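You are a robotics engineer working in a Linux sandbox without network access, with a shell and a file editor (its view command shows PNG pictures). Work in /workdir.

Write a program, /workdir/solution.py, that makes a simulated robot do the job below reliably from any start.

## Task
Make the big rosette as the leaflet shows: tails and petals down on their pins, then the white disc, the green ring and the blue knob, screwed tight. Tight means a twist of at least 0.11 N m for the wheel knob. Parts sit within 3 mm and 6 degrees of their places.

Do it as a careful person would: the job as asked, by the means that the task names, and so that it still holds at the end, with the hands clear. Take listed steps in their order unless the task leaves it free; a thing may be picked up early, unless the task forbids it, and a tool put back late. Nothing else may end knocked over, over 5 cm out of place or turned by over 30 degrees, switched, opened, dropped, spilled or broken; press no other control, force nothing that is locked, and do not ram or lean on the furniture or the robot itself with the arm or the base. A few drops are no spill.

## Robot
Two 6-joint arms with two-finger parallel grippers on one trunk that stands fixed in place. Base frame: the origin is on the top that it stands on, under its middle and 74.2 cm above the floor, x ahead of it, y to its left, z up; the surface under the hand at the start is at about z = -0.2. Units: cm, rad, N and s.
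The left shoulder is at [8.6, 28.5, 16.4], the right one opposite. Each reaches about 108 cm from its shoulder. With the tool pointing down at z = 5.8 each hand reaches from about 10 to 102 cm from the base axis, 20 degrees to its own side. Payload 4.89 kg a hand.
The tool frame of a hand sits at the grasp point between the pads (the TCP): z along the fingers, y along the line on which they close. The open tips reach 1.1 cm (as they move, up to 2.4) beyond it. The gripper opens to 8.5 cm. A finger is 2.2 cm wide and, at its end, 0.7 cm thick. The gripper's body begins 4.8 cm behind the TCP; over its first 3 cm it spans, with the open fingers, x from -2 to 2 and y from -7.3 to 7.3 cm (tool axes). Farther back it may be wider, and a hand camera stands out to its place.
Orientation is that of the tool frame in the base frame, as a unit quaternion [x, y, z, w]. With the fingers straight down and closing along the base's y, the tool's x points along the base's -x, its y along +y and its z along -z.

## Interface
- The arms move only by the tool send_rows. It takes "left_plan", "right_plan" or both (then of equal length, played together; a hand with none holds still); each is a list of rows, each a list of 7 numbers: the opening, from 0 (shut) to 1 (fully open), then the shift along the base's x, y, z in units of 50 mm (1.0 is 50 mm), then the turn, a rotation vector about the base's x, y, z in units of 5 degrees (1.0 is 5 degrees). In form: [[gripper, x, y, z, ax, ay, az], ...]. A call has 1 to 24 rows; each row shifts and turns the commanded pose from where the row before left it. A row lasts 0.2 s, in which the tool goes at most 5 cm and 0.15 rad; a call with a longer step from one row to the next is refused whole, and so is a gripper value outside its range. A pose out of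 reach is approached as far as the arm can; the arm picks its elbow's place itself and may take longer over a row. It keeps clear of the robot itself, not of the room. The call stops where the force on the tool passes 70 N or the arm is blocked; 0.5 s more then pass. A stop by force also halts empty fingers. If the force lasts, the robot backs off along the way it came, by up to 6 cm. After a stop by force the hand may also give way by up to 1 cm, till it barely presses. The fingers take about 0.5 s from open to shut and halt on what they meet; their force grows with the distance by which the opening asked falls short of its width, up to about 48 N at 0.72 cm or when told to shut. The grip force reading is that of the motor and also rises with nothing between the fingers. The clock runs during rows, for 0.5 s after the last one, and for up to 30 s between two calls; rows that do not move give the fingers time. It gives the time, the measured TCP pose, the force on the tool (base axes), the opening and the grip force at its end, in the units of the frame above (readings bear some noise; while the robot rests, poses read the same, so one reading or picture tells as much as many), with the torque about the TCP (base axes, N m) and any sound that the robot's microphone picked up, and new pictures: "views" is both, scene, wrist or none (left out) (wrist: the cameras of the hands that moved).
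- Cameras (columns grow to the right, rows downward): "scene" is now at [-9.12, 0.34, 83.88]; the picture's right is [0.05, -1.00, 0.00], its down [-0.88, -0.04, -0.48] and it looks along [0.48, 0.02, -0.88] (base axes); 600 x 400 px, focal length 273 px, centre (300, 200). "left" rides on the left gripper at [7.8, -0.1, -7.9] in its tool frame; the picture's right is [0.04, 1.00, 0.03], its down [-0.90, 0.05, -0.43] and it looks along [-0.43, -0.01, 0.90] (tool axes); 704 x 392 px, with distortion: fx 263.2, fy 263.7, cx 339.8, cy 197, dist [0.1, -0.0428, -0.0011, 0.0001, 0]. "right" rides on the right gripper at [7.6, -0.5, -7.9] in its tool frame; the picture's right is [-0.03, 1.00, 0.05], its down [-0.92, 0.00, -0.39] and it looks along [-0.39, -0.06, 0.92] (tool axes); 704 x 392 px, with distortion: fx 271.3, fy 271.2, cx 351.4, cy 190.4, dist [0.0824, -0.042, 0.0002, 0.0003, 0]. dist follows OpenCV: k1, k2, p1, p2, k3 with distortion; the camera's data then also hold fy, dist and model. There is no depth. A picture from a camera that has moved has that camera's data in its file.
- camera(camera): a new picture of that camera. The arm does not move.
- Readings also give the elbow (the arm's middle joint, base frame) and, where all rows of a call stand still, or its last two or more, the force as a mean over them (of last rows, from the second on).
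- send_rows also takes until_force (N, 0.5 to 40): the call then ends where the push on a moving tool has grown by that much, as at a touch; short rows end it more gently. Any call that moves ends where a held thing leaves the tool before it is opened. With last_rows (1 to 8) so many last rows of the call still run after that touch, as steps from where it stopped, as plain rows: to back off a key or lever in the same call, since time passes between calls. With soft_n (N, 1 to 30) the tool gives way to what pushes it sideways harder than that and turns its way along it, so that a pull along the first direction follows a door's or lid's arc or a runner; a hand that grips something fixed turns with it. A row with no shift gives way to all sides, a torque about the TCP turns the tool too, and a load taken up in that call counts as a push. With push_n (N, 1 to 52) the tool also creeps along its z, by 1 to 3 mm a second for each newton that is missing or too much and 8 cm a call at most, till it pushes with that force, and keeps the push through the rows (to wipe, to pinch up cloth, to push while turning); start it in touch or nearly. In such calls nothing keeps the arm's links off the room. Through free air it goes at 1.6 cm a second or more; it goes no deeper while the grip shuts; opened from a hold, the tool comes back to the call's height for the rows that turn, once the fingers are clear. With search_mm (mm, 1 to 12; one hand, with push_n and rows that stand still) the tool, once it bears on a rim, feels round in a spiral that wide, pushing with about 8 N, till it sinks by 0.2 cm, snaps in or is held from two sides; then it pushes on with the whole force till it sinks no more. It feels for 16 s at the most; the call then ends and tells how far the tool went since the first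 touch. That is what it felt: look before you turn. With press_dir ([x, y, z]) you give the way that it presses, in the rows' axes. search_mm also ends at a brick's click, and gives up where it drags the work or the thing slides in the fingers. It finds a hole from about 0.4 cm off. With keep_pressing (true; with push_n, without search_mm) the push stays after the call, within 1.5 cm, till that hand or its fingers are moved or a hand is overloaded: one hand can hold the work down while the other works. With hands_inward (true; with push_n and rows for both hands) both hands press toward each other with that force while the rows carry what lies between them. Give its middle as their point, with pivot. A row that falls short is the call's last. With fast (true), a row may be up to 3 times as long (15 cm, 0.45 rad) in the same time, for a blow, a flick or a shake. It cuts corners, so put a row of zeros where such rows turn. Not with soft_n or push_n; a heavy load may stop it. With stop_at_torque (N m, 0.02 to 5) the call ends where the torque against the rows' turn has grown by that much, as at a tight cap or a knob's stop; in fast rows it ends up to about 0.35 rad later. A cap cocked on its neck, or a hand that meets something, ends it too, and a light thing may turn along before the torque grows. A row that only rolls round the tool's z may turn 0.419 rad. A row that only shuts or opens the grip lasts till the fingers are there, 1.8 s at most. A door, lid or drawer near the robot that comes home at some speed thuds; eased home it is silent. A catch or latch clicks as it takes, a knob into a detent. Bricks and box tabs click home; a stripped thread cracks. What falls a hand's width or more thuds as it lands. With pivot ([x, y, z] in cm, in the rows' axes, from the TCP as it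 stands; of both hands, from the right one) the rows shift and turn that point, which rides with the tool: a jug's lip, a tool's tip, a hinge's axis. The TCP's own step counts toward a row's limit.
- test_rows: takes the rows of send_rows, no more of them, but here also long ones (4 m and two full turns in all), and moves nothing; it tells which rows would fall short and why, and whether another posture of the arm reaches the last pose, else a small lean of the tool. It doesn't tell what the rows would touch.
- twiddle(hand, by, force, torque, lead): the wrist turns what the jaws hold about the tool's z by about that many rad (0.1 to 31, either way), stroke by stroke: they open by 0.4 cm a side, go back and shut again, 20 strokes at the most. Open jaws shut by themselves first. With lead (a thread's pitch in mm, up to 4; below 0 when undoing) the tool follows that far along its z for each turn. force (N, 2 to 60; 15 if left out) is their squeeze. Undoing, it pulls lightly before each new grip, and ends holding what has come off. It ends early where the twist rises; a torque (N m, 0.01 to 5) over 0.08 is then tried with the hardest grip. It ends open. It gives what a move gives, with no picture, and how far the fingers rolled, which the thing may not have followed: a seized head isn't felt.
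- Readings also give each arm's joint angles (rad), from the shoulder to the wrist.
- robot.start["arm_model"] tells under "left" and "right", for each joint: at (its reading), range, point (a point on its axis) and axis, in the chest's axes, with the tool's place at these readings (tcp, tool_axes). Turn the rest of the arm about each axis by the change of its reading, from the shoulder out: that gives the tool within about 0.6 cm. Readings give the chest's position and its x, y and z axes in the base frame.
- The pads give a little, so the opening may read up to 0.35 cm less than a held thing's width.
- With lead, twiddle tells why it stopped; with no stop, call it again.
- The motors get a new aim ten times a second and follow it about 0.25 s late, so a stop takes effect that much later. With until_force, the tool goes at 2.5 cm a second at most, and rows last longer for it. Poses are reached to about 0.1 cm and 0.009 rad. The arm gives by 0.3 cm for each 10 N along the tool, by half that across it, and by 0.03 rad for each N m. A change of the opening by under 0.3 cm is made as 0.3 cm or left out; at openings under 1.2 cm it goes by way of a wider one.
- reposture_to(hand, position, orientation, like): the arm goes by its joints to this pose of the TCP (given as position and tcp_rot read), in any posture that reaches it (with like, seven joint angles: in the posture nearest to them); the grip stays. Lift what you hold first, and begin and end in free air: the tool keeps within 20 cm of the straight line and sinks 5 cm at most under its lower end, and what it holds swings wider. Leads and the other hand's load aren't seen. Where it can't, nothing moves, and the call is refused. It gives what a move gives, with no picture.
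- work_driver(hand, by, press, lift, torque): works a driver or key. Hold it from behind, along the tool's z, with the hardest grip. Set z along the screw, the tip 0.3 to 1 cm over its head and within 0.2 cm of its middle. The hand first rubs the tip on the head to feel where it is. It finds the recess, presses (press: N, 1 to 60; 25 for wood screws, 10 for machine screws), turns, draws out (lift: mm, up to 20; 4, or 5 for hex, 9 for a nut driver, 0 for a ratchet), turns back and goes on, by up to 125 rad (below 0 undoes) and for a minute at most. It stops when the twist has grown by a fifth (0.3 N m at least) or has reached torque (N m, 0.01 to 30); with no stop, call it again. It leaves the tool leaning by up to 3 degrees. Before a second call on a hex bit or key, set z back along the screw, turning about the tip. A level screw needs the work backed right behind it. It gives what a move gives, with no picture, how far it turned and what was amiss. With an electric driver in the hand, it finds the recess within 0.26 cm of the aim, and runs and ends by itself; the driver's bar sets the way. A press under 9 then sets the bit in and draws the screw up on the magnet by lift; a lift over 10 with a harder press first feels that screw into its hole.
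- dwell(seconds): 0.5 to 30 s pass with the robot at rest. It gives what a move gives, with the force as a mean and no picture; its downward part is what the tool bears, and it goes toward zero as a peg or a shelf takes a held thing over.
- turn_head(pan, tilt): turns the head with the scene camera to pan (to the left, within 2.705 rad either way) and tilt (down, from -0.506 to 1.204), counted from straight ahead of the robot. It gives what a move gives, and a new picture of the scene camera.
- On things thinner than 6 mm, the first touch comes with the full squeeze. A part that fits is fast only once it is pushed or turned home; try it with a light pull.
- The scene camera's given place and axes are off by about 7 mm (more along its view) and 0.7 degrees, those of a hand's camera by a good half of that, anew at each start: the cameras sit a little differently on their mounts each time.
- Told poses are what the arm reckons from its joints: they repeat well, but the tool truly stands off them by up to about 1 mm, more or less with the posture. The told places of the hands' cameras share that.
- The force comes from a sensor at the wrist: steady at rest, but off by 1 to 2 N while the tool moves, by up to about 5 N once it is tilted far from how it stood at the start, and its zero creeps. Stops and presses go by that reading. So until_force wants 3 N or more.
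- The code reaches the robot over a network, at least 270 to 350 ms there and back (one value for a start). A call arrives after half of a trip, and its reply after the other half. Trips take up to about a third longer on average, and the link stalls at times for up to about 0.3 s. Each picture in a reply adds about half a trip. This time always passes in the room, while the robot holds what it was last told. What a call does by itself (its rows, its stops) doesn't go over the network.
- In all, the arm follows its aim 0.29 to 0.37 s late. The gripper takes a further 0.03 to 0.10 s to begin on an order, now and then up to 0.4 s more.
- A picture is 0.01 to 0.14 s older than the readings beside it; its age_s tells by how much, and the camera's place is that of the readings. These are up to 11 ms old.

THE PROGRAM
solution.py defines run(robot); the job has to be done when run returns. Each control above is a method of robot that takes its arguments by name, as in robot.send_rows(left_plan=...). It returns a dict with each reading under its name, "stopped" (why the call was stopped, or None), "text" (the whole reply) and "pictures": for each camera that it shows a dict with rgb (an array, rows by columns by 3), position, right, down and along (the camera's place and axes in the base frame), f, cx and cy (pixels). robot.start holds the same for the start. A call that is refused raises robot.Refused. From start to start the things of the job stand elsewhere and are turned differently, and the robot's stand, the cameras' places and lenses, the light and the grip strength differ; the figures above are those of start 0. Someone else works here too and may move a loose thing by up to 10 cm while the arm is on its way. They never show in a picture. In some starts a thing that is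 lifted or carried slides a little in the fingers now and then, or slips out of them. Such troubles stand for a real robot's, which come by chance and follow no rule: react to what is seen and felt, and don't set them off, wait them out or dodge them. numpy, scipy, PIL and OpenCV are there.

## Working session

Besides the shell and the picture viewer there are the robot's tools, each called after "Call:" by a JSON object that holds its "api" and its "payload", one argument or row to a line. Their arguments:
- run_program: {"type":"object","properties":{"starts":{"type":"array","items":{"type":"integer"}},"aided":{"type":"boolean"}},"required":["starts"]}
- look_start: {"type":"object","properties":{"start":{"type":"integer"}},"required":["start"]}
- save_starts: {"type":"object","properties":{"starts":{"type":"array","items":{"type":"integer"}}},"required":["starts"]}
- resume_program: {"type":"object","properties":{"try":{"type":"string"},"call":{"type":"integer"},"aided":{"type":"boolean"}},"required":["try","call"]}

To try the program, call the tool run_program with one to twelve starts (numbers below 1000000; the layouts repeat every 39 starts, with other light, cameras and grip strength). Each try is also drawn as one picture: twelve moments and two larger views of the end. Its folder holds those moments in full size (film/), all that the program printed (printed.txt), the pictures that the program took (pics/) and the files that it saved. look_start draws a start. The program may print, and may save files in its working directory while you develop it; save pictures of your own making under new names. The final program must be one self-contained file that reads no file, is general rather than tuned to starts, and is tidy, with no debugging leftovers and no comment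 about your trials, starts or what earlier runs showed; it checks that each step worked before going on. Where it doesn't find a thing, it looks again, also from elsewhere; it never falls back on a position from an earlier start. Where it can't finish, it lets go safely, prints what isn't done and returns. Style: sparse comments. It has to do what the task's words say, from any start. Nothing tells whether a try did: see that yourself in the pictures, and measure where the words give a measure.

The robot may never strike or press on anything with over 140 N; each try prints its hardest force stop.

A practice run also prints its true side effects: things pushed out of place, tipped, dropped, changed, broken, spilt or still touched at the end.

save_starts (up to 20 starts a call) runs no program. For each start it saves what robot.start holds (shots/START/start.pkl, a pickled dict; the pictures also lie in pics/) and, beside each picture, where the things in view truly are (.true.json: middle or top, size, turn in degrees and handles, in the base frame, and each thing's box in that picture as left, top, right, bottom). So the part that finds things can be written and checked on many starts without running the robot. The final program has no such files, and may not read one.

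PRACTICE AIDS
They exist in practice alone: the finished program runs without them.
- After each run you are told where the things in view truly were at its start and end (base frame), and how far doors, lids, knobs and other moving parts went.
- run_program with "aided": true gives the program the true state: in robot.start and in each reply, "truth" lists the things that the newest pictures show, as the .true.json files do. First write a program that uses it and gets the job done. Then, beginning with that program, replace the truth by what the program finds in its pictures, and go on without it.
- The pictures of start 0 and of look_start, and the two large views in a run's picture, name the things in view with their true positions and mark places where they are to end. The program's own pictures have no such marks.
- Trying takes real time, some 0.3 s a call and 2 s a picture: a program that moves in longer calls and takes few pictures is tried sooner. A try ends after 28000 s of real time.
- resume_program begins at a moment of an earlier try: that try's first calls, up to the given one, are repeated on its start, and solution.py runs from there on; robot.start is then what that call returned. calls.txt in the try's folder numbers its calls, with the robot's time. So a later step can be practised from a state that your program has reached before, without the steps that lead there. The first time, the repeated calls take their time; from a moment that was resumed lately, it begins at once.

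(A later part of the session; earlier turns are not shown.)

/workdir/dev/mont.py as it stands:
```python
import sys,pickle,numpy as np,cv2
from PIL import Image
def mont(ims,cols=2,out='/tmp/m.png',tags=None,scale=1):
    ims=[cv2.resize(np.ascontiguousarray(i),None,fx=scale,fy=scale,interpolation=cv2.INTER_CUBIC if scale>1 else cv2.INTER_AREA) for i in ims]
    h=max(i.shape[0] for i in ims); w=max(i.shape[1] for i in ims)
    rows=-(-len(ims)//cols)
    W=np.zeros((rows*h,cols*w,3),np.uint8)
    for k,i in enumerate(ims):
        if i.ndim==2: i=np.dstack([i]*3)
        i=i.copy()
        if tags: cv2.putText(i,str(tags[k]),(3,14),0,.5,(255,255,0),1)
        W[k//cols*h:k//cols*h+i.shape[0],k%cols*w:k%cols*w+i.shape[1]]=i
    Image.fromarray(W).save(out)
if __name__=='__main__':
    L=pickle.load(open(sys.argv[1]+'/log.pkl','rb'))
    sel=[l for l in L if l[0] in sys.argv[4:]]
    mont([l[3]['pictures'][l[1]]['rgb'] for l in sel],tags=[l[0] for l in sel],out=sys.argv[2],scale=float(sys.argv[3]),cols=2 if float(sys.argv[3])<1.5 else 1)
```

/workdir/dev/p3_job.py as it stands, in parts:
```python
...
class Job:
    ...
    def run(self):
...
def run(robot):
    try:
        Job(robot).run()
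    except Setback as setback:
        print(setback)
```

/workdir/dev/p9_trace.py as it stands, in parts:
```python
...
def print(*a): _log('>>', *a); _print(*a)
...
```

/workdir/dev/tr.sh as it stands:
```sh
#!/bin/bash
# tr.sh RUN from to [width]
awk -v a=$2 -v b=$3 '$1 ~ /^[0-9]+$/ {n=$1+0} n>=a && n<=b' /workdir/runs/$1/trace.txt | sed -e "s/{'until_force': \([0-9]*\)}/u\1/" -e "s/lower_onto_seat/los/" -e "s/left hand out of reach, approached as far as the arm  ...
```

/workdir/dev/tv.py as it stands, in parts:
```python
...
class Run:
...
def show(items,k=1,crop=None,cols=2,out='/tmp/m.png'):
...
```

```bash
cd /workdir && dev/tr.sh 022_start3 105 145 200; echo; dev/tr.sh 022_start1 258 282 200; echo; dev/tr.sh 022_start5 168 192 200
```

```text
105 t237 pick/look l u10 p [26.74,45.11,8.11] w 2.23 F [0.0,0.5,-1.2] M [-0.1,0.02,0.0] 
   fit 255 pick/check_grip [105] share 0.96 at [25.18,44.57,5.37] yaw 20.2 tilt 0.5 d [0.0,0.05,-0.03] [-0.0,0.4,0.6]
106 t243 los/line_up/look l  p [29.86,29.3,8.21] w 2.23 F [0.6,0.3,-0.8] M [-0.06,0.1,-0.03] 
107 t249 los/line_up/look l  p [21.92,17.98,8.2] w 2.23 F [0.6,0.4,-0.7] M [-0.08,0.08,-0.02] 
108 t251 los/line_up/look l  p [21.21,14.45,8.15] w 2.23 F [1.3,0.7,-0.9] M [-0.1,0.15,-0.03] 
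109 t253 los/line_up/look l  p [21.21,14.46,8.15] w 2.69 F [1.0,0.8,-0.6] M [-0.13,0.13,-0.03] 
110 t254 line_up/look/grip l  p [21.21,14.46,8.15] w 0.0 F [1.2,1.1,-1.0] M [-0.17,0.13,-0.04] 
DROP tail [([22.5,16.4,-0.1],-141.0,21),([22.6,9.8,0.3],-174.0,0)]
111 t256 free_hand l u10 p [21.22,14.46,8.25] w 0.0 F [0.8,0.3,-0.8] M [-0.06,0.09,0.0] 
112 t258 free_hand/let_go/grip l  p [21.22,14.46,8.24] w 1.99 F [1.1,0.4,-0.6] M [-0.07,0.13,-0.01] 
113 t260 free_hand/let_go/look l u10 p [20.46,14.54,12.25] w 1.99 F [0.8,0.1,-0.9] M [-0.03,0.09,-0.03] 
114 t262 free_hand l  p [20.46,14.54,12.24] w 1.99 F [1.0,0.1,-0.8] M [-0.02,0.11,-0.04] 
115 t268 guesses/look_over/look l  p [27.48,14.36,18.61] w 1.99 F [1.0,-0.1,-0.7] M [0.0,0.16,-0.04] 
116 t269 guesses/look_over/look l  p [27.84,14.34,18.86] w 1.99 F [0.0,0.2,-0.7] M [-0.08,0.01,-0.03] 
117 t272 find/look_over/look l  p [27.37,16.34,14.03] w 1.99 F [-0.2,-0.6,-0.4] M [0.09,-0.03,0.01] 
   fit 296 find/locate [117] share 0.95 at [22.4,16.41,0.02] yaw -141.0 tilt 3.2 d [-0.08,-0.05,-0.22] [0.0,-0.0,-0.3]
   fit 297 find/track_backing [117] share 0.81 at [33.93,11.1,-0.87] yaw -173.3 tilt 0.0 d [-0.03,0.02,-0.01] [-0.0,0.0,0.1]
118 choose_grasp/can_go every row is in reach
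119 choose_grasp/can_go every row is in reach
120 t278 pick l  p [21.6,16.3,10.62] w 3.07 F [1.1,1.1,-0.3] M [-0.18,0.15,0.01] 
121 t281 pick/look l u10 p [21.62,16.11,6.12] w 3.07 F [0.7,-0.1,-0.2] M [-0.01,0.1,0.0] 
   fit 310 pick/locate [117,121] share 0.77 at [22.51,16.42,-0.33] yaw -140.8 tilt 3.2 d [-0.1,0.05,-0.35] [-0.0,0.0,0.2]
   WIDE 314 share 0.98 at [22.62,16.33,-0.46] d [-0.14,0.19,-0.49] [18.9,2.7,-0.5]
122 t283 pick/take l u10 p [21.18,16.36,4.78] w 3.07 F [1.1,-0.1,-0.8] M [-0.02,0.14,-0.03] {'OOR': "row 2 (row 2: the arm would meet the robot's body; short by 0.4 cm and 0.052 rad)"}
123 t284 pick/take l u10 p [21.18,16.36,4.78] w 3.07 F [1.1,-0.2,-0.5] M [0.0,0.14,-0.04] {'OOR': "row 1 (row 1: the arm would meet the robot's body; short by 0.7 cm and 0.087 rad)"}
!! SETBACK the left arm is held up
124 t286 free_hand l  p [20.74,17.13,9.0] w 3.07 F [0.7,-0.2,-0.4] M [0.01,0.1,-0.04] 
125 t291 guesses/look_over/look l  p [27.75,14.27,19.02] w 3.07 F [0.5,0.9,-0.1] M [-0.13,0.07,0.0] 
126 t294 find/look_over/look l  p [27.4,16.33,14.02] w 3.07 F [0.2,0.7,-0.2] M [-0.11,0.02,0.0] 
   fit 362 find/locate [126] share 0.98 at [22.37,16.43,0.11] yaw -141.1 tilt 4.4 d [-0.11,-0.07,-0.31] [0.0,-0.0,-0.4]
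   fit 363 find/track_backing [126] share 0.79 at [33.92,11.12,-0.89] yaw -173.4 tilt 0.0 d [0.01,-0.03,-0.01] [-0.0,-0.0,-0.1]
127 choose_grasp/can_go every row is in reach
128 choose_grasp/can_go every row is in reach
129 t300 pick l  p [21.77,16.44,10.72] w 3.07 F [0.7,0.8,-0.4] M [-0.1,0.09,-0.03] 
130 t303 pick/look l u10 p [21.63,16.2,6.29] w 3.07 F [0.8,0.6,-0.3] M [-0.09,0.1,0.0] 
   fit 376 pick/locate [126,130] share 0.77 at [22.49,16.44,-0.32] yaw -140.8 tilt 4.4 d [-0.13,0.06,-0.42] [-0.0,0.0,0.2]
   WIDE 378 share 0.98 at [22.59,16.36,-0.48] d [-0.17,0.18,-0.58] [17.3,4.0,-0.6]
131 t305 pick/take l u10 p [21.31,16.46,4.87] w 3.07 F [0.8,0.3,-1.3] M [-0.09,0.08,-0.04] {'OOR': "row 2 (row 2: the arm would meet the robot's body; short by 0.4 cm and 0.052 rad)"}
132 t306 pick/take l u10 p [21.3,16.44,4.79] w 3.07 F [1.6,0.3,-0.7] M [-0.05,0.19,-0.04] {'OOR': "row 1 (row 1: the arm would meet the robot's body; short by 0.7 cm and 0.07 rad)"}
!! SETBACK the left arm is held up
133 t308 free_hand l  p [20.76,17.22,8.98] w 3.07 F [0.7,0.6,-1.0] M [-0.11,0.07,-0.03] 
134 t313 guesses/look_over/look l  p [27.84,14.36,18.98] w 3.07 F [0.1,0.5,-0.5] M [-0.1,0.03,-0.04] 
135 t316 find/look_over/look l  p [27.42,16.31,14.04] w 3.07 F [-0.8,0.4,-0.4] M [-0.1,-0.12,-0.01] 
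   fit 427 find/locate [135] share 0.95 at [22.38,16.4,0.08] yaw -140.9 tilt 3.4 d [-0.05,-0.07,-0.14] [0.0,-0.0,-0.2]
   fit 428 find/track_backing [135] share 0.82 at [33.94,11.08,-0.89] yaw -173.4 tilt 0.0 d [-0.02,0.04,-0.01] [-0.0,0.0,0.0]
136 choose_grasp/can_go every row is in reach
137 choose_grasp/can_go every row is in reach
138 t322 pick l  p [21.59,16.32,10.58] w 3.07 F [0.8,0.0,-0.6] M [0.0,0.1,-0.01] 
139 t325 pick/look l u10 p [21.61,16.07,6.2] w 3.07 F [0.8,0.9,-0.3] M [-0.15,0.1,0.01] 
   fit 441 pick/locate [135,139] share 0.77 at [22.49,16.41,-0.33] yaw -140.8 tilt 3.4 d [-0.11,0.06,-0.41] [-0.0,0.0,0.1]
   WIDE 446 share 0.98 at [22.6,16.33,-0.46] d [-0.15,0.18,-0.54] [17.7,2.7,-0.5]
140 t327 pick/take l u10 p [21.27,16.48,4.86] w 3.07 F [1.1,0.1,-0.8] M [-0.03,0.13,-0.05] {'OOR': "row 2 (row 2: the arm would meet the robot's body; short by 0.4 cm and 0.052 rad)"}
141 t328 pick/take l u10 p [21.21,16.39,4.9] w 3.07 F [0.9,-0.3,-1.3] M [0.0,0.11,-0.04] {'OOR': "row 1 (row 1: the arm would meet the robot's body; short by 0.7 cm and 0.07 rad)"}
!! SETBACK the left arm is held up
142 t330 free_hand l  p [20.76,17.11,9.01] w 3.07 F [0.9,0.4,-1.0] M [-0.07,0.12,-0.05] 
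143 t335 guesses/look_over/look l  p [27.83,14.21,18.94] w 3.07 F [0.6,0.8,-0.5] M [-0.12,0.1,-0.01] 
144 t338 find/look_over/look l  p [27.38,16.29,14.05] w 3.07 F [0.9,0.1,-0.1] M [-0.04,0.13,0.0] 
   fit 494 find/locate [144] share 0.95 at [22.38,16.43,0.13] yaw -141.1 tilt 4.3 d [-0.14,-0.05,-0.31] [0.0,-0.0,-0.4]
   fit 495 find/track_backing [144] share 0.80 at [33.95,11.1,-0.9] yaw -173.4 tilt 0.0 d [-0.01,-0.01,-0.0] [-0.0,0.0,-0.0]
145 choose_grasp/can_go every row is in reach

258 t644 free_hand r u10 p [28.17,-17.52,7.99] w 0.0 F [0.5,0.4,0.1] M [-0.06,0.07,0.0] 
259 t646 free_hand/let_go/grip r  p [28.17,-17.52,7.99] w 1.99 F [0.7,0.6,0.0] M [-0.09,0.11,-0.01] 
260 t649 free_hand/let_go/look r u10 p [28.12,-17.51,11.92] w 1.99 F [0.6,0.7,-0.2] M [-0.1,0.1,-0.01] 
261 t650 free_hand r  p [28.13,-17.51,11.92] w 1.99 F [0.7,0.9,0.0] M [-0.13,0.11,-0.02] 
262 t653 guesses/look_over/look r  p [32.49,-17.57,19.06] w 1.99 F [0.6,0.9,0.4] M [-0.14,0.1,-0.01] 
263 t655 find/look_over/look r  p [31.13,-15.68,14.03] w 1.99 F [0.8,0.9,0.4] M [-0.12,0.12,0.01] 
   fit 775 find/locate [263] share 0.98 at [26.12,-15.66,-0.91] yaw 2.2 tilt 0.2 d [0.01,0.06,-0.29] [-0.0,-0.0,1.2]
264 choose_grasp/can_go every row is in reach
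265 choose_grasp/can_go every row is in reach
266 t658 pick r  p [26.74,-15.65,9.34] w 5.4 F [1.6,0.9,0.2] M [-0.13,0.25,0.0] 
267 t661 pick/look r u10 p [26.8,-15.62,4.92] w 5.4 F [0.7,0.5,0.3] M [-0.08,0.1,0.01] 
   fit 776 pick/locate [263,267] share 0.95 at [26.14,-15.69,-0.75] yaw 1.3 tilt 0.2 d [0.02,-0.03,0.16] [-0.0,0.0,-0.9]
268 t663 pick/take r u10 p [26.8,-15.63,3.34] w 5.4 F [0.9,0.6,0.0] M [-0.09,0.13,-0.01] 
269 t665 pick/take/feel r u4 p [26.8,-15.62,2.84] w 5.4 F [0.8,0.8,1.4] M [-0.14,0.12,-0.02] {STOP row 5 (righ'}
!! SETBACK something is in the way of the fingers
270 t667 free_hand r  p [26.83,-15.62,9.03] w 5.4 F [1.2,0.8,-0.2] M [-0.11,0.19,-0.02] 
271 t669 guesses/look_over/look r  p [32.43,-17.53,18.97] w 5.4 F [0.5,0.8,0.0] M [-0.13,0.09,-0.02] 
272 t672 find/look_over/look r  p [31.1,-15.65,14.04] w 5.4 F [1.2,0.6,0.1] M [-0.09,0.18,0.0] 
   fit 811 find/locate [272] share 0.95 at [26.13,-15.62,-0.93] yaw 1.8 tilt 3.4 d [0.03,0.05,-0.32] [0.0,0.0,1.0]
273 choose_grasp/can_go every row is in reach
274 choose_grasp/can_go every row is in reach
275 t674 pick r  p [29.88,-16.13,9.23] w 5.4 F [1.5,0.8,0.2] M [-0.1,0.18,0.07] 
276 t678 pick/look r u10 p [28.51,-15.92,4.97] w 5.4 F [1.9,1.2,0.4] M [-0.16,0.23,0.09] 
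   fit 812 pick/locate [272,276] share 0.97 at [26.14,-15.62,-0.87] yaw 1.3 tilt 3.4 d [0.02,0.0,0.05] [-0.0,0.0,-0.6]
277 t680 pick/take r u10 p [28.03,-15.8,3.37] w 5.4 F [1.7,0.9,0.5] M [-0.12,0.18,0.08] 
278 t681 pick/take/settle r  p [28.04,-15.78,3.37] w 5.4 F [1.8,0.8,0.5] M [-0.13,0.2,0.06] 
279 t682 pick/take/feel r u4 p [27.94,-15.8,3.19] w 5.4 F [1.8,1.2,2.3] M [-0.21,0.2,0.08] {STOP row 4 (righ'}
!! SETBACK something is in the way of the fingers
280 t684 free_hand r  p [29.78,-16.07,9.0] w 5.4 F [1.4,0.8,0.0] M [-0.12,0.18,0.04] 
281 t687 guesses/look_over/look r  p [32.5,-17.55,19.01] w 5.4 F [0.5,1.0,-0.3] M [-0.15,0.08,-0.01] 
282 t689 find/look_over/look r  p [31.06,-15.67,13.95] w 5.4 F [1.0,0.9,0.7] M [-0.12,0.15,0.01] 
   fit 849 find/locate [282] share 1.00 at [26.11,-15.64,-0.84] yaw 1.3 tilt 2.3 d [0.02,0.07,-0.26] [0.0,-0.0,0.1]

168 t422 free_hand/let_go/grip r  p [33.12,0.84,8.39] w 1.99 F [0.5,-0.2,0.6] M [0.02,0.05,-0.01] 
169 t424 free_hand/let_go/look r u10 p [33.11,0.84,12.37] w 1.99 F [0.1,0.1,0.3] M [-0.03,0.02,-0.04] 
170 t426 free_hand r  p [33.11,0.83,12.36] w 1.99 F [0.1,0.2,0.6] M [-0.05,0.04,-0.02] 
171 t432 guesses/look_over/look r  p [38.82,0.88,19.13] w 1.99 F [-0.4,0.2,0.7] M [-0.03,-0.04,-0.04] 
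172 t434 find/look_over/look r  p [39.13,0.41,13.96] w 1.99 F [0.3,0.3,0.8] M [-0.02,0.05,0.0] 
   fit 368 find/locate [172] share 1.00 at [34.19,0.48,-0.09] yaw 177.9 tilt 1.1 d [-0.02,-0.0,-0.05] [-0.0,-0.0,-0.0]
   fit 369 find/track_backing [172] share 0.87 at [38.21,8.52,-0.27] yaw -169.5 tilt 0.0 d [-0.05,0.07,0.0] [0.0,0.0,0.1]
173 choose_grasp/can_go every row is in reach
174 choose_grasp/can_go every row is in reach
175 t441 pick r  p [33.62,0.64,10.27] w 5.39 F [1.0,0.5,0.8] M [-0.05,0.14,-0.01] 
176 t444 pick/look r u10 p [33.67,0.48,5.67] w 5.39 F [0.0,0.2,0.7] M [-0.03,-0.01,-0.02] 
   fit 370 pick/locate [172,176] share 0.99 at [34.21,0.5,-0.23] yaw 177.8 tilt 1.1 d [-0.02,-0.02,-0.14] [-0.0,0.1,-0.1]
177 t446 pick/take r u10 p [33.57,0.55,3.94] w 5.39 F [0.0,0.1,1.0] M [-0.02,0.01,-0.02] 
178 t448 pick/take/feel r u4 p [33.58,0.57,3.3] w 5.39 F [0.3,-0.2,1.1] M [0.02,0.03,-0.02] {STOP row 5 (righ'}
!! SETBACK something is in the way of the fingers
179 t450 free_hand r  p [33.66,0.64,9.02] w 5.39 F [0.0,-0.1,0.0] M [0.01,0.01,-0.04] 
180 t456 guesses/look_over/look r  p [38.68,0.8,18.99] w 5.39 F [-0.1,-0.2,0.3] M [0.03,0.0,-0.04] 
181 t457 guesses/look_over/look r  p [38.68,0.8,19.0] w 5.39 F [0.1,0.1,0.1] M [-0.02,0.03,-0.05] 
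182 t460 find/look_over/look r  p [39.21,0.52,13.95] w 5.39 F [0.2,0.4,1.1] M [-0.06,0.04,0.0] 
   fit 411 find/locate [182] share 1.00 at [34.17,0.49,-0.11] yaw 177.8 tilt 2.3 d [-0.01,-0.01,-0.05] [-0.0,0.0,0.1]
   fit 412 find/track_backing [182] share 0.90 at [38.19,8.53,-0.27] yaw -169.5 tilt 0.0 d [0.02,-0.02,0.0] [0.0,0.0,-0.1]
183 choose_grasp/can_go every row is in reach
184 choose_grasp/can_go every row is in reach
185 t466 pick r  p [30.56,0.74,10.23] w 5.39 F [-0.1,-0.2,0.6] M [0.03,0.04,0.02] 
186 t469 pick/look r u10 p [31.97,0.68,5.89] w 5.39 F [-0.4,0.1,0.9] M [-0.02,-0.02,0.0] 
   fit 413 pick/locate [182,186] share 1.00 at [34.2,0.52,-0.25] yaw 177.4 tilt 2.2 d [-0.04,-0.03,-0.14] [-0.0,0.0,-0.4]
187 t471 pick/take r u10 p [32.55,0.62,4.02] w 5.39 F [-0.4,0.3,0.9] M [-0.05,0.01,0.01] 
188 t473 pick/take/settle r  p [32.43,0.61,4.05] w 5.39 F [-0.4,0.5,0.5] M [-0.08,-0.01,0.02] 
189 t475 pick/take/feel r u4 p [32.61,0.66,3.55] w 5.39 F [0.0,0.0,0.8] M [0.01,0.03,0.02] {STOP row 5 (righ'}
!! SETBACK something is in the way of the fingers
190 t476 free_hand r  p [30.96,0.77,9.04] w 5.39 F [-0.3,-0.1,0.0] M [0.02,-0.03,0.0] 
191 t482 guesses/look_over/look r  p [38.84,0.84,18.98] w 5.39 F [-0.1,0.1,0.4] M [-0.02,-0.02,-0.04] 
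192 t483 guesses/look_over/look r  p [38.84,0.82,18.98] w 5.39 F [-0.4,0.3,0.2] M [-0.06,-0.05,-0.03] 
```

```bash
cd /workdir && python3 - <<'E'
import sys; sys.path.insert(0,'dev')
from tv import *
a,b,c=Run('022_start3'),Run('022_start1'),Run('022_start5')
import subprocess
print(subprocess.run("dev/tr.sh 022_start1 96 106 150",shell=True,capture_output=True,text=True).stdout)
show([(a,'p117'),(b,'p263'),(c,'p172'),(b,'p99')],1,None,2)
E
```

```text
96 t234 free_hand l  p [19.92,4.65,12.24] w 1.99 F [-0.6,0.4,0.1] M [-0.07,-0.09,-0.01] 
97 t239 guesses/look_over/look l  p [25.05,5.21,19.09] w 1.99 F [-0.4,0.7,0.3] M [-0.11,-0.06,-0.03] 
98 t242 find/look_over/look l  p [24.76,5.33,13.97] w 1.99 F [0.4,0.6,1.1] M [-0.1,0.07,-0.03] 
   fit 200 find/locate [98] share 0.96 at [19.87,5.31,-0.65] yaw -144.1 tilt 2.5 d [-0.01,0.02,-0.02] [0.0,0.0,0.1]
   fit 201 find/track_backing [98] share 0.86 at [30.51,4.77,-0.68] yaw -146.4 tilt 0.0 d [0.03,-0.03,-0.01] [0.0,-0.0,0.2]
99 choose_grasp/can_go every row is in reach
100 choose_grasp/can_go every row is in reach
101 t248 pick l  p [18.87,3.99,9.98] w 3.19 F [0.1,0.8,1.0] M [-0.11,-0.02,-0.02] 
102 t251 pick/look l u10 p [18.23,3.91,5.51] w 3.19 F [-0.1,0.5,0.7] M [-0.05,-0.01,-0.01] 
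   fit 202 pick/locate [98,102] share 0.92 at [19.86,5.31,-0.67] yaw -144.2 tilt 2.5 d [0.0,-0.0,-0.02] [0.0,0.1,-0.1]
103 t253 pick/take l u10 p [18.15,3.82,3.86] w 3.19 F [-0.2,0.3,0.4] M [-0.05,-0.04,0.0] 
104 t254 pick/take/settle l  p [18.06,3.83,3.83] w 3.19 F [0.0,0.6,0.5] M [-0.08,-0.03,0.0] 
105 t257 pick/take/feel l u4 p [17.91,3.76,2.6] w 3.19 F [-0.5,0.8,0.7] M [-0.11,-0.07,-0.01] {STOP row 9 (left'}
!! SETBACK something is in the way of the fingers
106 t259 free_hand l  p [18.72,4.04,9.04] w 3.19 F [-0.6,1.0,-0.3] M [-0.15,-0.08,-0.02] 
```

View /tmp/m.png

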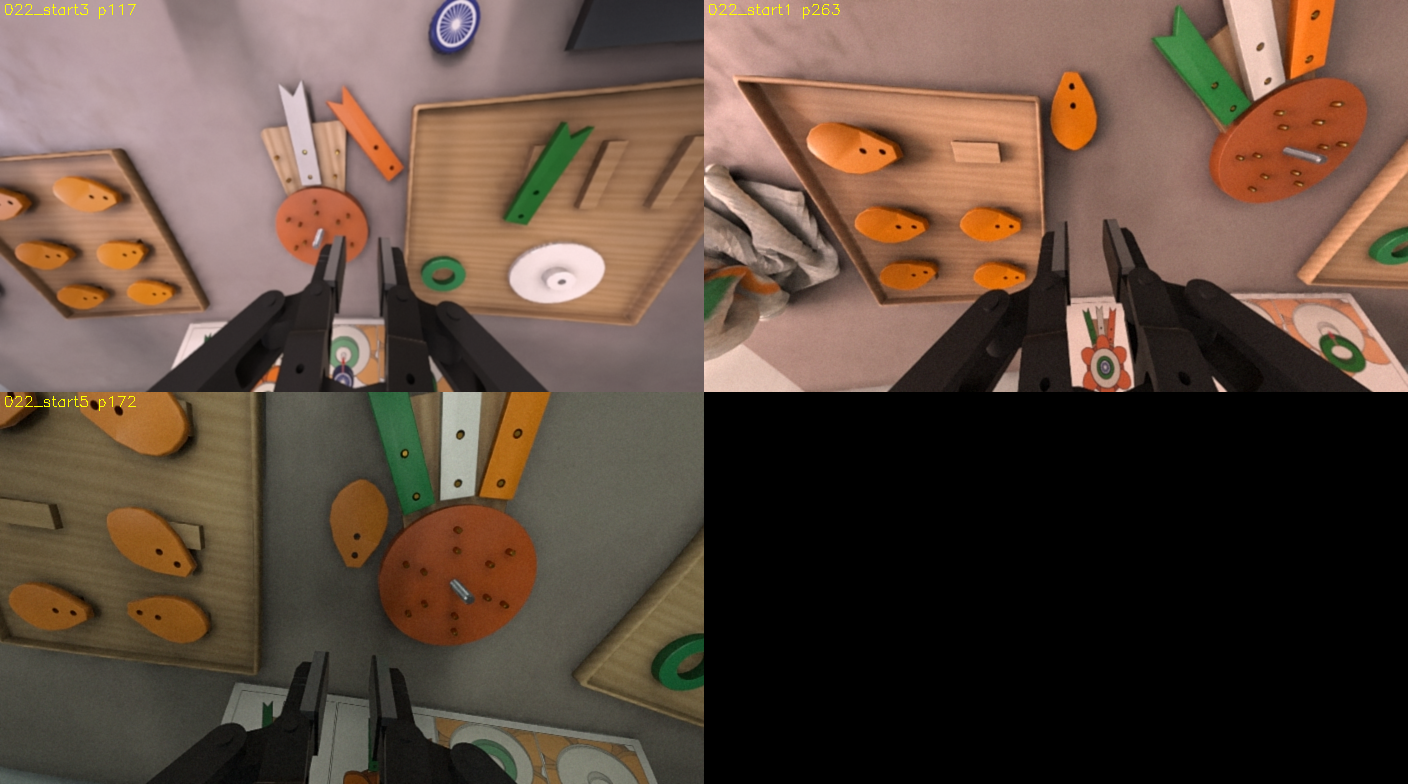

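```bash
cd /workdir && cat dev/exp_head.py dev/exp_torque.py; sed -n 260,266p runs/022_start1/calls.txt | cut -c1-150
```

```text
import numpy as np
def show(tag, r):
    print(tag, r['time'], r['left_position'], 'yaw', round(float(np.degrees(2*np.arctan2(r['left_tcp_rot'][1], r['left_tcp_rot'][0]))),1), 'w', r['left_grip_width'], r['left_grasp_force'], 'F', r['left_wrist_force'], 'M', r['left_moment'], {k: str(v)[:110] for k, v in r.items() if not k.startswith(('left_', 'right_', 'chest', 'head', 'text', 'pictures', 'truth', 'time', 'arm_', 'stopped in', 'left joints')) and v})
    if isinstance(r.get('truth'), list): print('    ', [(t['name'][-4:], t['centre'], t['yaw']) for t in r['truth'] if 'knob' in t['name'] or 'backing' in t['name']])
U = np.radians(5)
import numpy as np
def show(tag, r):
    print(tag, r['time'], r['left_position'], 'yaw', round(float(np.degrees(2*np.arctan2(r['left_tcp_rot'][1], r['left_tcp_rot'][0]))),1), 'w', r['left_grip_width'], r['left_grasp_force'], 'F', r['left_wrist_force'], 'M', r['left_moment'], {k: str(v)[:110] for k, v in r.items() if not k.startswith(('left_', 'right_', 'chest', 'head', 'text', 'pictures', 'truth', 'time', 'arm_', 'stopped in', 'left joints')) and v})
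    if isinstance(r.get('truth'), list): print('    ', [(t['name'][-4:], t['centre'], t['yaw']) for t in r['truth'] if 'knob' in t['name'] or 'backing' in t['name']])
U = np.radians(5)
def run(robot):
    def mz(r): return r['left_moment'][2]
    robot.send_rows(left_plan=[[0.55]+[0]*6]*3, views='none')
    print('rest', [mz(robot.send_rows(left_plan=[[0.55]+[0]*6]*6, views='none')) for _ in range(8)])
    print('dwell', [mz(robot.dwell(seconds=2)) for _ in range(8)])
    robot.send_rows(left_plan=[[0]*7]*3, views='none')
    out = []
    for i in range(20):
        r = robot.send_rows(left_plan=[[0,0,0,0,0,0,-0.4]]*3+[[0]*7]*6, views='none')
        T = {t['name'][-4:]: t for t in r['truth']}
        out.append((int(T['knob']['yaw'] - T['king']['yaw']) % 360, mz(r), mz(robot.dwell(seconds=1))) + tuple(v for k, v in r.items() if ('sound' in k or 'hear' in k) and v))
    print(*out)
    print([k for k in r if 'left' in k])
260 649.0 s send_rows
261 650.5 s send_rows
262 652.7 s send_rows
263 655.2 s send_rows
264 655.8 s test_rows
265 656.3 s test_rows
266 657.9 s send_rows
```

```bash
cd /workdir && cat > solution.py <<'E'
import numpy as np
def run(robot):
    def show(tag, r):
        t = [(t['centre'], t['yaw'], t['tilt']) for t in r.get('truth') or [] if 'petal' in t['name'] and 'tray' not in t['name'] and t['centre'][1] > -18]
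        print(tag, r['right_position'], r['right_wrist_force'], r['stopped'] and 'STOP', t)
    def go(tag, d, n, **kw):
        r = robot.send_rows(right_plan=[[0, *(np.array(d) / 5 / n), 0, 0, 0]] * n, views='wrist', **kw); show(tag, r); return r
    go('over', (-5, 0, -10), 6)
    go('touch', (0, 0, -2.2), 12, until_force=4)
    go('plain', (0, 2, 0), 10)
    go('push', (-2, 0, 0), 10, push_n=4)
    go('guard', (0, -4, 0), 16, until_force=8)
    go('up', (0, 0, 5), 5)
E
```

```text
(no output)
```

Call:
{"api": "resume_program", "payload": {
  "try": "022_start1",
  "call": 263,
  "aided": true
}}

```text
start 1: the program ran to its end; ended at 674 s after 6 calls; force stops 0; side effects: none; picture: runs/023_start1/film.png
truly, at the start (base frame, cm): rosette backing middle [27.7, 2.9, 1.6], turned -57.0 degrees; rosette petal middle [29.2, -25.0, 0.9], turned -94.0 degrees; rosette petal middle [28.4, -35.3, 0.9], turned -94.0 degrees; rosette petal middle [37.5, -25.7, 0.9], turned -94.0 degrees; rosette petal middle [36.7, -35.9, 0.9], turned -94.0 degrees; rosette petal middle [45.7, -26.3, 0.9], turned -94.0 degrees; rosette petal middle [44.1, -37.1, 0.9], turned -78.0 degrees; rosette tail middle [31.6, 41.1, 1.0], turned 175.0 degrees; rosette tail middle [29.3, 35.7, 1.0], turned -9.0 degrees; rosette tail middle [30.5, 29.3, 1.0], turned 175.0 degrees; rosette disc middle [45.2, 34.2, 0.6], turned 44.0 degrees; rosette ring middle [44.2, 23.5, 0.3], turned 102.0 degrees; wheel knob middle [28.3, 22.2, 0.5], turned -13.0 degrees; big rosette leaflet middle [62.7, 1.9, 12.5], turned -91.0 degrees; rosette parts tray middle [37.2, 30.5, 0.1], turned -95.0 degrees; petal tray middle [37.1, -30.8, 0.1], turned -94.0 degrees
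truly, at the end (base frame, cm): rosette backing middle [27.9, 2.7, 1.6], turned -56.0 degrees; rosette petal middle [24.1, -18.4, -0.3], turned 1.0 degrees; rosette petal middle [29.1, -37.0, 0.9], turned -91.0 degrees; rosette petal middle [37.5, -26.8, 0.9], turned -91.0 degrees; rosette petal middle [37.4, -37.1, 0.9], turned -91.0 degrees; rosette petal middle [45.8, -26.9, 0.9], turned -91.0 degrees; rosette petal middle [44.9, -37.8, 0.9], turned -74.0 degrees; rosette tail middle [19.4, 1.5, 0.4], turned -160.0 degrees; rosette tail middle [21.1, -1.9, 0.4], turned -147.0 degrees; rosette tail middle [23.7, -4.7, 0.4], turned -132.0 degrees; rosette disc middle [45.2, 34.2, 0.6], turned 44.0 degrees; rosette ring middle [44.2, 23.5, 0.3], turned 102.0 degrees; wheel knob middle [28.3, 22.2, 0.5], turned -13.0 degrees; petal tray middle [37.5, -32.0, 0.1], turned -91.0 degrees; rosette parts tray middle [37.3, 30.5, 0.1], turned -95.0 degrees; white t-shirt middle [39.7, -53.8, 2.3], its own corners (two of the hem, then the upper outer ends) [[31.8, -54.1, -0.6], [39.0, -53.4, -0.6], [44.4, -63.6, -0.6], [34.3, -46.0, -0.6]], the middle of its top edge [48.0, -56.2, -0.2], 20% lying open
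over [26.11, -15.71, 3.96] [0.7, 0.7, 0.6] None [([26.1, -15.7, -0.3], 1.0, 0)]
touch [26.14, -15.69, 2.42] [1.0, 0.9, 1.0] STOP [([26.1, -15.7, -0.4], 1.0, 0)]
plain [26.11, -13.75, 2.42] [0.8, 0.4, 0.5] None [([26.1, -14.5, -0.3], 1.0, 0)]
push [24.16, -13.68, 2.4] [2.2, 0.7, 3.0] None [([24.2, -14.4, -0.4], 1.0, 0)]
guard [24.14, -17.6, 2.41] [1.1, 2.8, 3.4] None []
up [24.11, -17.7, 7.27] [0.7, 0.8, -0.5] None []
```

```bash
cd /workdir && grep -n -E "tighten|screw_down|KNOB|wring" runs/022_start4/trace.txt | sed -e 's/, /,/g' -e "s/{'until_force': \([0-9]*\)}/u\1/" -e "s/'stopped': 'stopped in/STOP/" | cut -d: -f2- | cut -c1-150 | awk 'NR<=16 || NR>=30' | head -50; tail -5 runs/022_start4/trace.txt | cut -c1-150
```

```text
547 t1352 tighten/look l  p [40.4,8.99,11.08] w 4.75 F [-0.3,-0.5,-0.2] M [0.08,-0.07,0.03] 
   fit 1667 tighten/track_backing [547] share 0.83 at [40.25,8.88,-0.51] yaw -100.9 tilt 0.0 d [0.08,0.0,0.01] [0.0,-0.0,-0.9]
548 t1355 tighten/take l u10 p [40.17,8.94,7.88] w 4.75 F [-0.7,-0.3,0.2] M [0.05,-0.12,0.01] 
549 t1356 tighten/take/settle l  p [40.3,8.85,7.86] w 4.75 F [-0.8,-0.4,0.5] M [0.08,-0.12,0.04] 
550 t1359 tighten/take/feel l u4 p [40.19,8.83,6.18] w 4.75 F [-0.3,-0.3,0.5] M [0.08,-0.06,0.05] 
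551 t1361 tighten/take/grip l  p [40.17,8.84,6.2] w 3.72 F [-0.5,0.1,0.7] M [0.03,-0.08,0.03] 
552 t1366 tighten r  p [37.97,-3.05,9.92] w 5.48 F [0.3,0.6,-2.5] M [0.11,0.05,0.03] 
553 t1370 tighten/take r u10 p [38.62,0.45,4.95] w 5.48 F [0.1,1.0,-2.5] M [0.06,0.03,-0.02] 
554 t1373 tighten/take/feel r u4 p [38.9,1.54,3.48] w 5.48 F [0.1,1.2,-2.9] M [0.06,0.03,0.01] 
555 t1375 tighten/take/grip r  p [38.89,1.58,3.5] w 4.55 F [0.3,1.0,-1.6] M [0.04,0.03,0.0] 
556 t1376 tighten/screw_down/grip l  p [40.17,8.84,6.2] w 4.69 F [-0.3,-0.2,0.1] M [0.07,-0.07,0.02] 
557 t1379 tighten/screw_down l  p [40.24,8.86,6.13] w 4.69 F [-0.7,0.0,0.2] M [0.04,-0.09,0.0] 
558 t1381 tighten/screw_down/grip l  p [40.23,8.86,6.15] w 3.72 F [-0.3,0.0,0.3] M [0.04,-0.03,0.02] 
559 t1386 tighten/screw_down/twist l {'stop_at_torque': 0.12} p [40.24,8.89,6.08] w 3.72 F [-2.8,1.9,4.6] M [-0.15,-0.18,0.07] 
560 t1388 tighten/screw_down/grip l  p [40.22,8.89,6.08] w 4.69 F [-0.8,-0.3,0.0] M [0.08,-0.15,0.03] 
561 t1392 tighten/screw_down l  p [40.27,8.92,5.87] w 4.69 F [-0.6,-0.5,0.0] M [0.1,-0.11,0.0] 
575 t1442 tighten/screw_down/twist l {'stop_at_torque': 0.12} p [40.27,8.87,5.96] w 3.72 F [-1.5,0.6,5.0] M [0.07,-0.01,0.02] 
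576 t1444 tighten/screw_down/grip l  p [40.27,8.88,5.95] w 4.69 F [-0.3,-0.3,-0.2] M [0.07,-0.04,0.01] 
577 t1448 tighten/screw_down l  p [40.26,8.89,5.85] w 4.69 F [-0.3,-0.5,-0.1] M [0.11,-0.07,0.03] 
578 t1449 tighten/screw_down/grip l  p [40.26,8.89,5.87] w 3.72 F [-0.3,-0.4,-0.3] M [0.07,-0.07,0.02] 
579 t1454 tighten/screw_down/twist l {'stop_at_torque': 0.12} p [40.23,8.9,5.83] w 3.72 F [-1.7,-0.2,2.6] M [0.13,-0.05,0.05] 
580 t1456 tighten/screw_down/grip l  p [40.24,8.87,5.65] w 4.64 F [-0.3,-0.6,0.1] M [0.12,-0.04,-0.01] 
581 t1460 tighten/screw_down l  p [40.27,8.9,6.2] w 4.64 F [-0.2,-0.4,-0.5] M [0.09,-0.06,0.01] 
582 t1462 tighten/screw_down/grip l  p [40.26,8.9,6.23] w 3.72 F [-0.1,-0.5,-0.3] M [0.12,-0.04,0.01] 
583 t1467 tighten/screw_down/twist l {'stop_at_torque': 0.12} p [40.27,8.87,6.19] w 3.72 F [-1.5,0.2,5.2] M [0.07,-0.02,0.05] 
584 t1469 tighten/screw_down/grip l  p [40.26,8.87,6.19] w 4.69 F [-0.3,-0.2,-0.6] M [0.05,-0.06,0.03] 
585 t1473 tighten/screw_down l  p [40.26,8.89,5.89] w 4.69 F [-0.3,-0.5,0.0] M [0.1,-0.07,0.01] 
586 t1476 tighten/screw_down/grip l  p [40.28,8.87,5.91] w 3.76 F [-0.7,2.3,0.1] M [0.1,-0.12,-0.02] 
587 t1481 tighten/screw_down/twist l {'stop_at_torque': 0.12} p [40.28,8.88,5.87] w 3.76 F [-2.2,0.6,5.2] M [0.14,-0.09,0.02] 
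588 t1483 tighten/screw_down/grip l  p [40.28,8.88,5.87] w 4.64 F [-0.9,-0.6,0.0] M [0.11,-0.15,0.0] 
589 t1487 tighten/screw_down l  p [40.25,8.88,5.94] w 4.64 F [-0.6,-0.3,-0.5] M [0.07,-0.08,0.01] 
590 t1488 tighten/screw_down/grip l  p [40.25,8.9,5.98] w 3.76 F [-0.1,0.4,0.4] M [0.07,-0.15,0.03] 
591 t1494 tighten/screw_down/twist l {'stop_at_torque': 0.12} p [40.26,8.88,5.94] w 3.76 F [-1.7,1.2,5.2] M [0.11,-0.07,0.03] 
592 t1496 tighten/screw_down/grip l  p [40.26,8.88,5.94] w 4.6 F [-0.6,-0.2,-0.4] M [0.06,-0.13,0.01] 
593 t1500 tighten/screw_down l  p [40.26,8.82,5.83] w 4.6 F [-0.6,-0.5,-0.4] M [0.09,-0.09,0.01] 
594 t1501 tighten/screw_down/grip l  p [40.3,8.84,5.86] w 3.72 F [-0.3,-0.2,0.1] M [0.07,-0.09,0.01] 
595 t1506 tighten/screw_down/twist l {'stop_at_torque': 0.12} p [40.18,8.85,5.85] w 3.72 F [-2.3,2.0,5.1] M [0.12,-0.02,0.02] 
596 t1509 tighten/screw_down/grip l  p [40.2,8.83,5.84] w 4.64 F [-0.5,-0.8,-0.3] M [0.12,-0.08,0.01] 
597 t1513 tighten/screw_down l  p [40.2,8.82,5.95] w 4.69 F [-0.6,-0.7,-0.5] M [0.12,-0.08,0.01] 
598 t1515 tighten/screw_down/grip l  p [40.23,8.84,5.99] w 3.76 F [1.3,3.5,2.5] M [0.09,-0.06,-0.01] 
599 t1520 tighten/screw_down/twist l {'stop_at_torque': 0.12} p [40.21,8.87,5.95] w 3.76 F [-1.9,0.7,5.3] M [0.14,-0.08,0.06] 
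600 t1522 tighten/screw_down/grip l  p [40.21,8.87,5.95] w 4.69 F [-0.6,-0.7,-0.3] M [0.13,-0.08,0.03] 
601 t1526 tighten/screw_down l  p [40.14,8.86,5.81] w 4.69 F [-0.7,-0.6,-0.3] M [0.12,-0.14,0.01] 
602 t1528 tighten/screw_down/grip l  p [40.18,8.9,5.85] w 3.72 F [-0.2,0.2,0.2] M [0.14,-0.31,0.01] 
603 t1533 tighten/screw_down/twist l {'stop_at_torque': 0.12} p [40.27,8.89,5.79] w 3.72 F [-2.2,1.2,5.5] M [-0.17,-0.13,0.05] 
604 t1535 tighten/screw_down/grip l  p [40.27,8.89,5.79] w 4.73 F [-0.8,-0.5,-0.3] M [0.11,-0.14,0.03] 
605 t1539 tighten/screw_down l  p [40.24,8.93,5.91] w 4.73 F [-0.3,-0.6,-0.6] M [0.11,-0.05,0.02] 
606 t1541 tighten/screw_down/grip l  p [40.25,8.94,5.93] w 3.76 F [-0.7,-0.6,-0.5] M [0.13,-0.11,0.02] 
607 t1546 tighten/screw_down/twist l {'stop_at_torque': 0.12} p [40.3,8.89,5.89] w 3.76 F [-1.5,0.1,5.2] M [0.1,-0.04,0.04] 
608 t1548 tighten/screw_down/grip l  p [40.3,8.9,5.89] w 4.64 F [-0.5,-0.4,-0.6] M [0.09,-0.1,0.02] 
660 t1710 tighten/let_go/look l {'until_force': 10} p [40.26, 8.81, 10.13] w 5.39 F [-0.5, -0.4, -0.7] M [0.06, -0.11, 0.02] 
   fit 1680 tighten/locate [660] share 1.00 at [40.4, 8.88, 3.4] yaw -100.9 tilt 0.0 d [-0.03, 0.14, -0.05] [-0.0, 0.0, 0.0]
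KNOB 1.0 [ 0.15  0.   -0.05]
661 t1716 use r  p [44.05, -53.98, 18.97] w 5.61 F [0.2, 0.3, 0.0] M [-0.03, 0.01, -0.01] 
662 t1719 look_over/look l  p [45.22, 8.97, 20.99] w 5.39 F [-1.0, -0.7, -0.5] M [0.11, -0.2, 0.01] 
```

```bash
cd /workdir && dev/tr.sh 022_start4 639 659 150 | sed 's/tighten.//'; ls runs/022_start4/film
```

```text
639 t1651 screw_down/twist l {'stop_at_torque': 0.12} p [40.26,8.86,5.85] w 3.76 F [-2.1,0.8,5.2] M [-0.18,-0.12,0.02] 
       [('king',[39.6,5.3,2.0],-11.0,0),('knob',[40.3,8.9,4.3],28.0,0)]
640 t1654 screw_down/grip l  p [40.26,8.87,5.85] w 4.64 F [-0.6,-0.5,-0.4] M [0.11,-0.09,0.0] 
641 t1658 screw_down l  p [40.25,8.87,5.9] w 4.64 F [-0.6,-0.3,-0.7] M [0.07,-0.09,0.02] 
642 t1659 screw_down/grip l  p [40.27,8.87,5.88] w 3.72 F [-0.6,2.5,0.2] M [0.07,-0.08,0.01] 
643 t1664 screw_down/twist l {'stop_at_torque': 0.12} p [40.29,8.89,5.84] w 3.72 F [-1.4,1.0,2.4] M [-0.15,-0.13,0.03] 
       [('king',[39.6,5.3,2.0],-12.0,0),('knob',[40.3,8.9,4.3],-72.0,0)]
644 t1666 screw_down/grip l  p [40.28,8.9,5.77] w 4.73 F [-0.4,-0.6,-0.5] M [0.13,-0.1,0.01] 
645 t1670 screw_down l  p [40.26,8.84,6.1] w 4.73 F [-0.4,-0.3,-0.7] M [0.1,-0.06,0.0] 
646 t1672 screw_down/grip l  p [40.27,8.86,6.13] w 3.76 F [-0.7,0.0,-0.6] M [0.11,-0.07,0.03] 
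647 t1677 screw_down/twist l {'stop_at_torque': 0.12} p [40.24,8.88,6.1] w 3.76 F [-2.2,0.9,1.7] M [0.02,0.0,-0.11] {STOP row 20 (left hand): 
       [('king',[39.6,5.3,2.0],-12.0,0),('knob',[40.3,8.9,4.2],-170.0,0)]
648 t1679 screw_down/grip l  p [40.24,8.88,6.1] w 4.69 F [-0.3,-0.3,-0.4] M [0.07,-0.06,0.03] 
649 t1682 screw_down l  p [40.24,8.89,6.07] w 4.69 F [-0.5,-0.4,-0.6] M [0.08,-0.11,0.02] 
650 t1684 screw_down/grip l  p [40.27,8.92,6.11] w 3.72 F [-0.4,-0.3,-0.5] M [0.24,-0.37,0.01] 
651 t1687 screw_down/wring l  p [40.26,8.91,6.11] w 3.72 F [1.5,-0.7,-0.7] M [0.22,-0.14,0.1] 
652 t1690 screw_down/wring l  p [40.27,8.91,6.11] w 3.72 F [1.9,0.5,-0.6] M [-0.06,0.09,0.16] 
653 t1693 screw_down/wring l  p [40.26,8.9,6.11] w 3.72 F [3.1,-0.1,-0.3] M [0.13,-0.03,0.17] 
654 t1696 screw_down/wring l  p [40.3,8.9,6.11] w 3.72 F [2.4,-0.3,-0.3] M [0.17,-0.34,0.16] 
655 t1698 screw_down/wring l  p [40.29,8.9,6.11] w 3.72 F [3.0,0.3,0.0] M [0.04,-0.09,0.26] 
656 t1701 grip l  p [40.31,8.9,6.1] w 4.69 F [-0.6,-0.3,-0.1] M [0.08,-0.12,0.0] 
657 t1703 grip r  p [38.91,1.56,3.5] w 5.61 F [0.3,1.1,-2.6] M [0.06,0.05,0.0] 
658 t1705 r  p [37.77,-4.22,11.61] w 5.61 F [0.4,1.2,-2.6] M [0.05,0.05,0.01] 
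659 t1707 let_go/grip l  p [40.31,8.9,6.1] w 5.39 F [-0.5,-0.3,-0.1] M [0.08,-0.1,-0.01] 
00_0s.png
01_55s.png
02_106s.png
03_155s.png
04_247s.png
05_393s.png
06_604s.png
07_784s.png
08_966s.png
09_1133s.png
10_1400s.png
11_1719s.png
```

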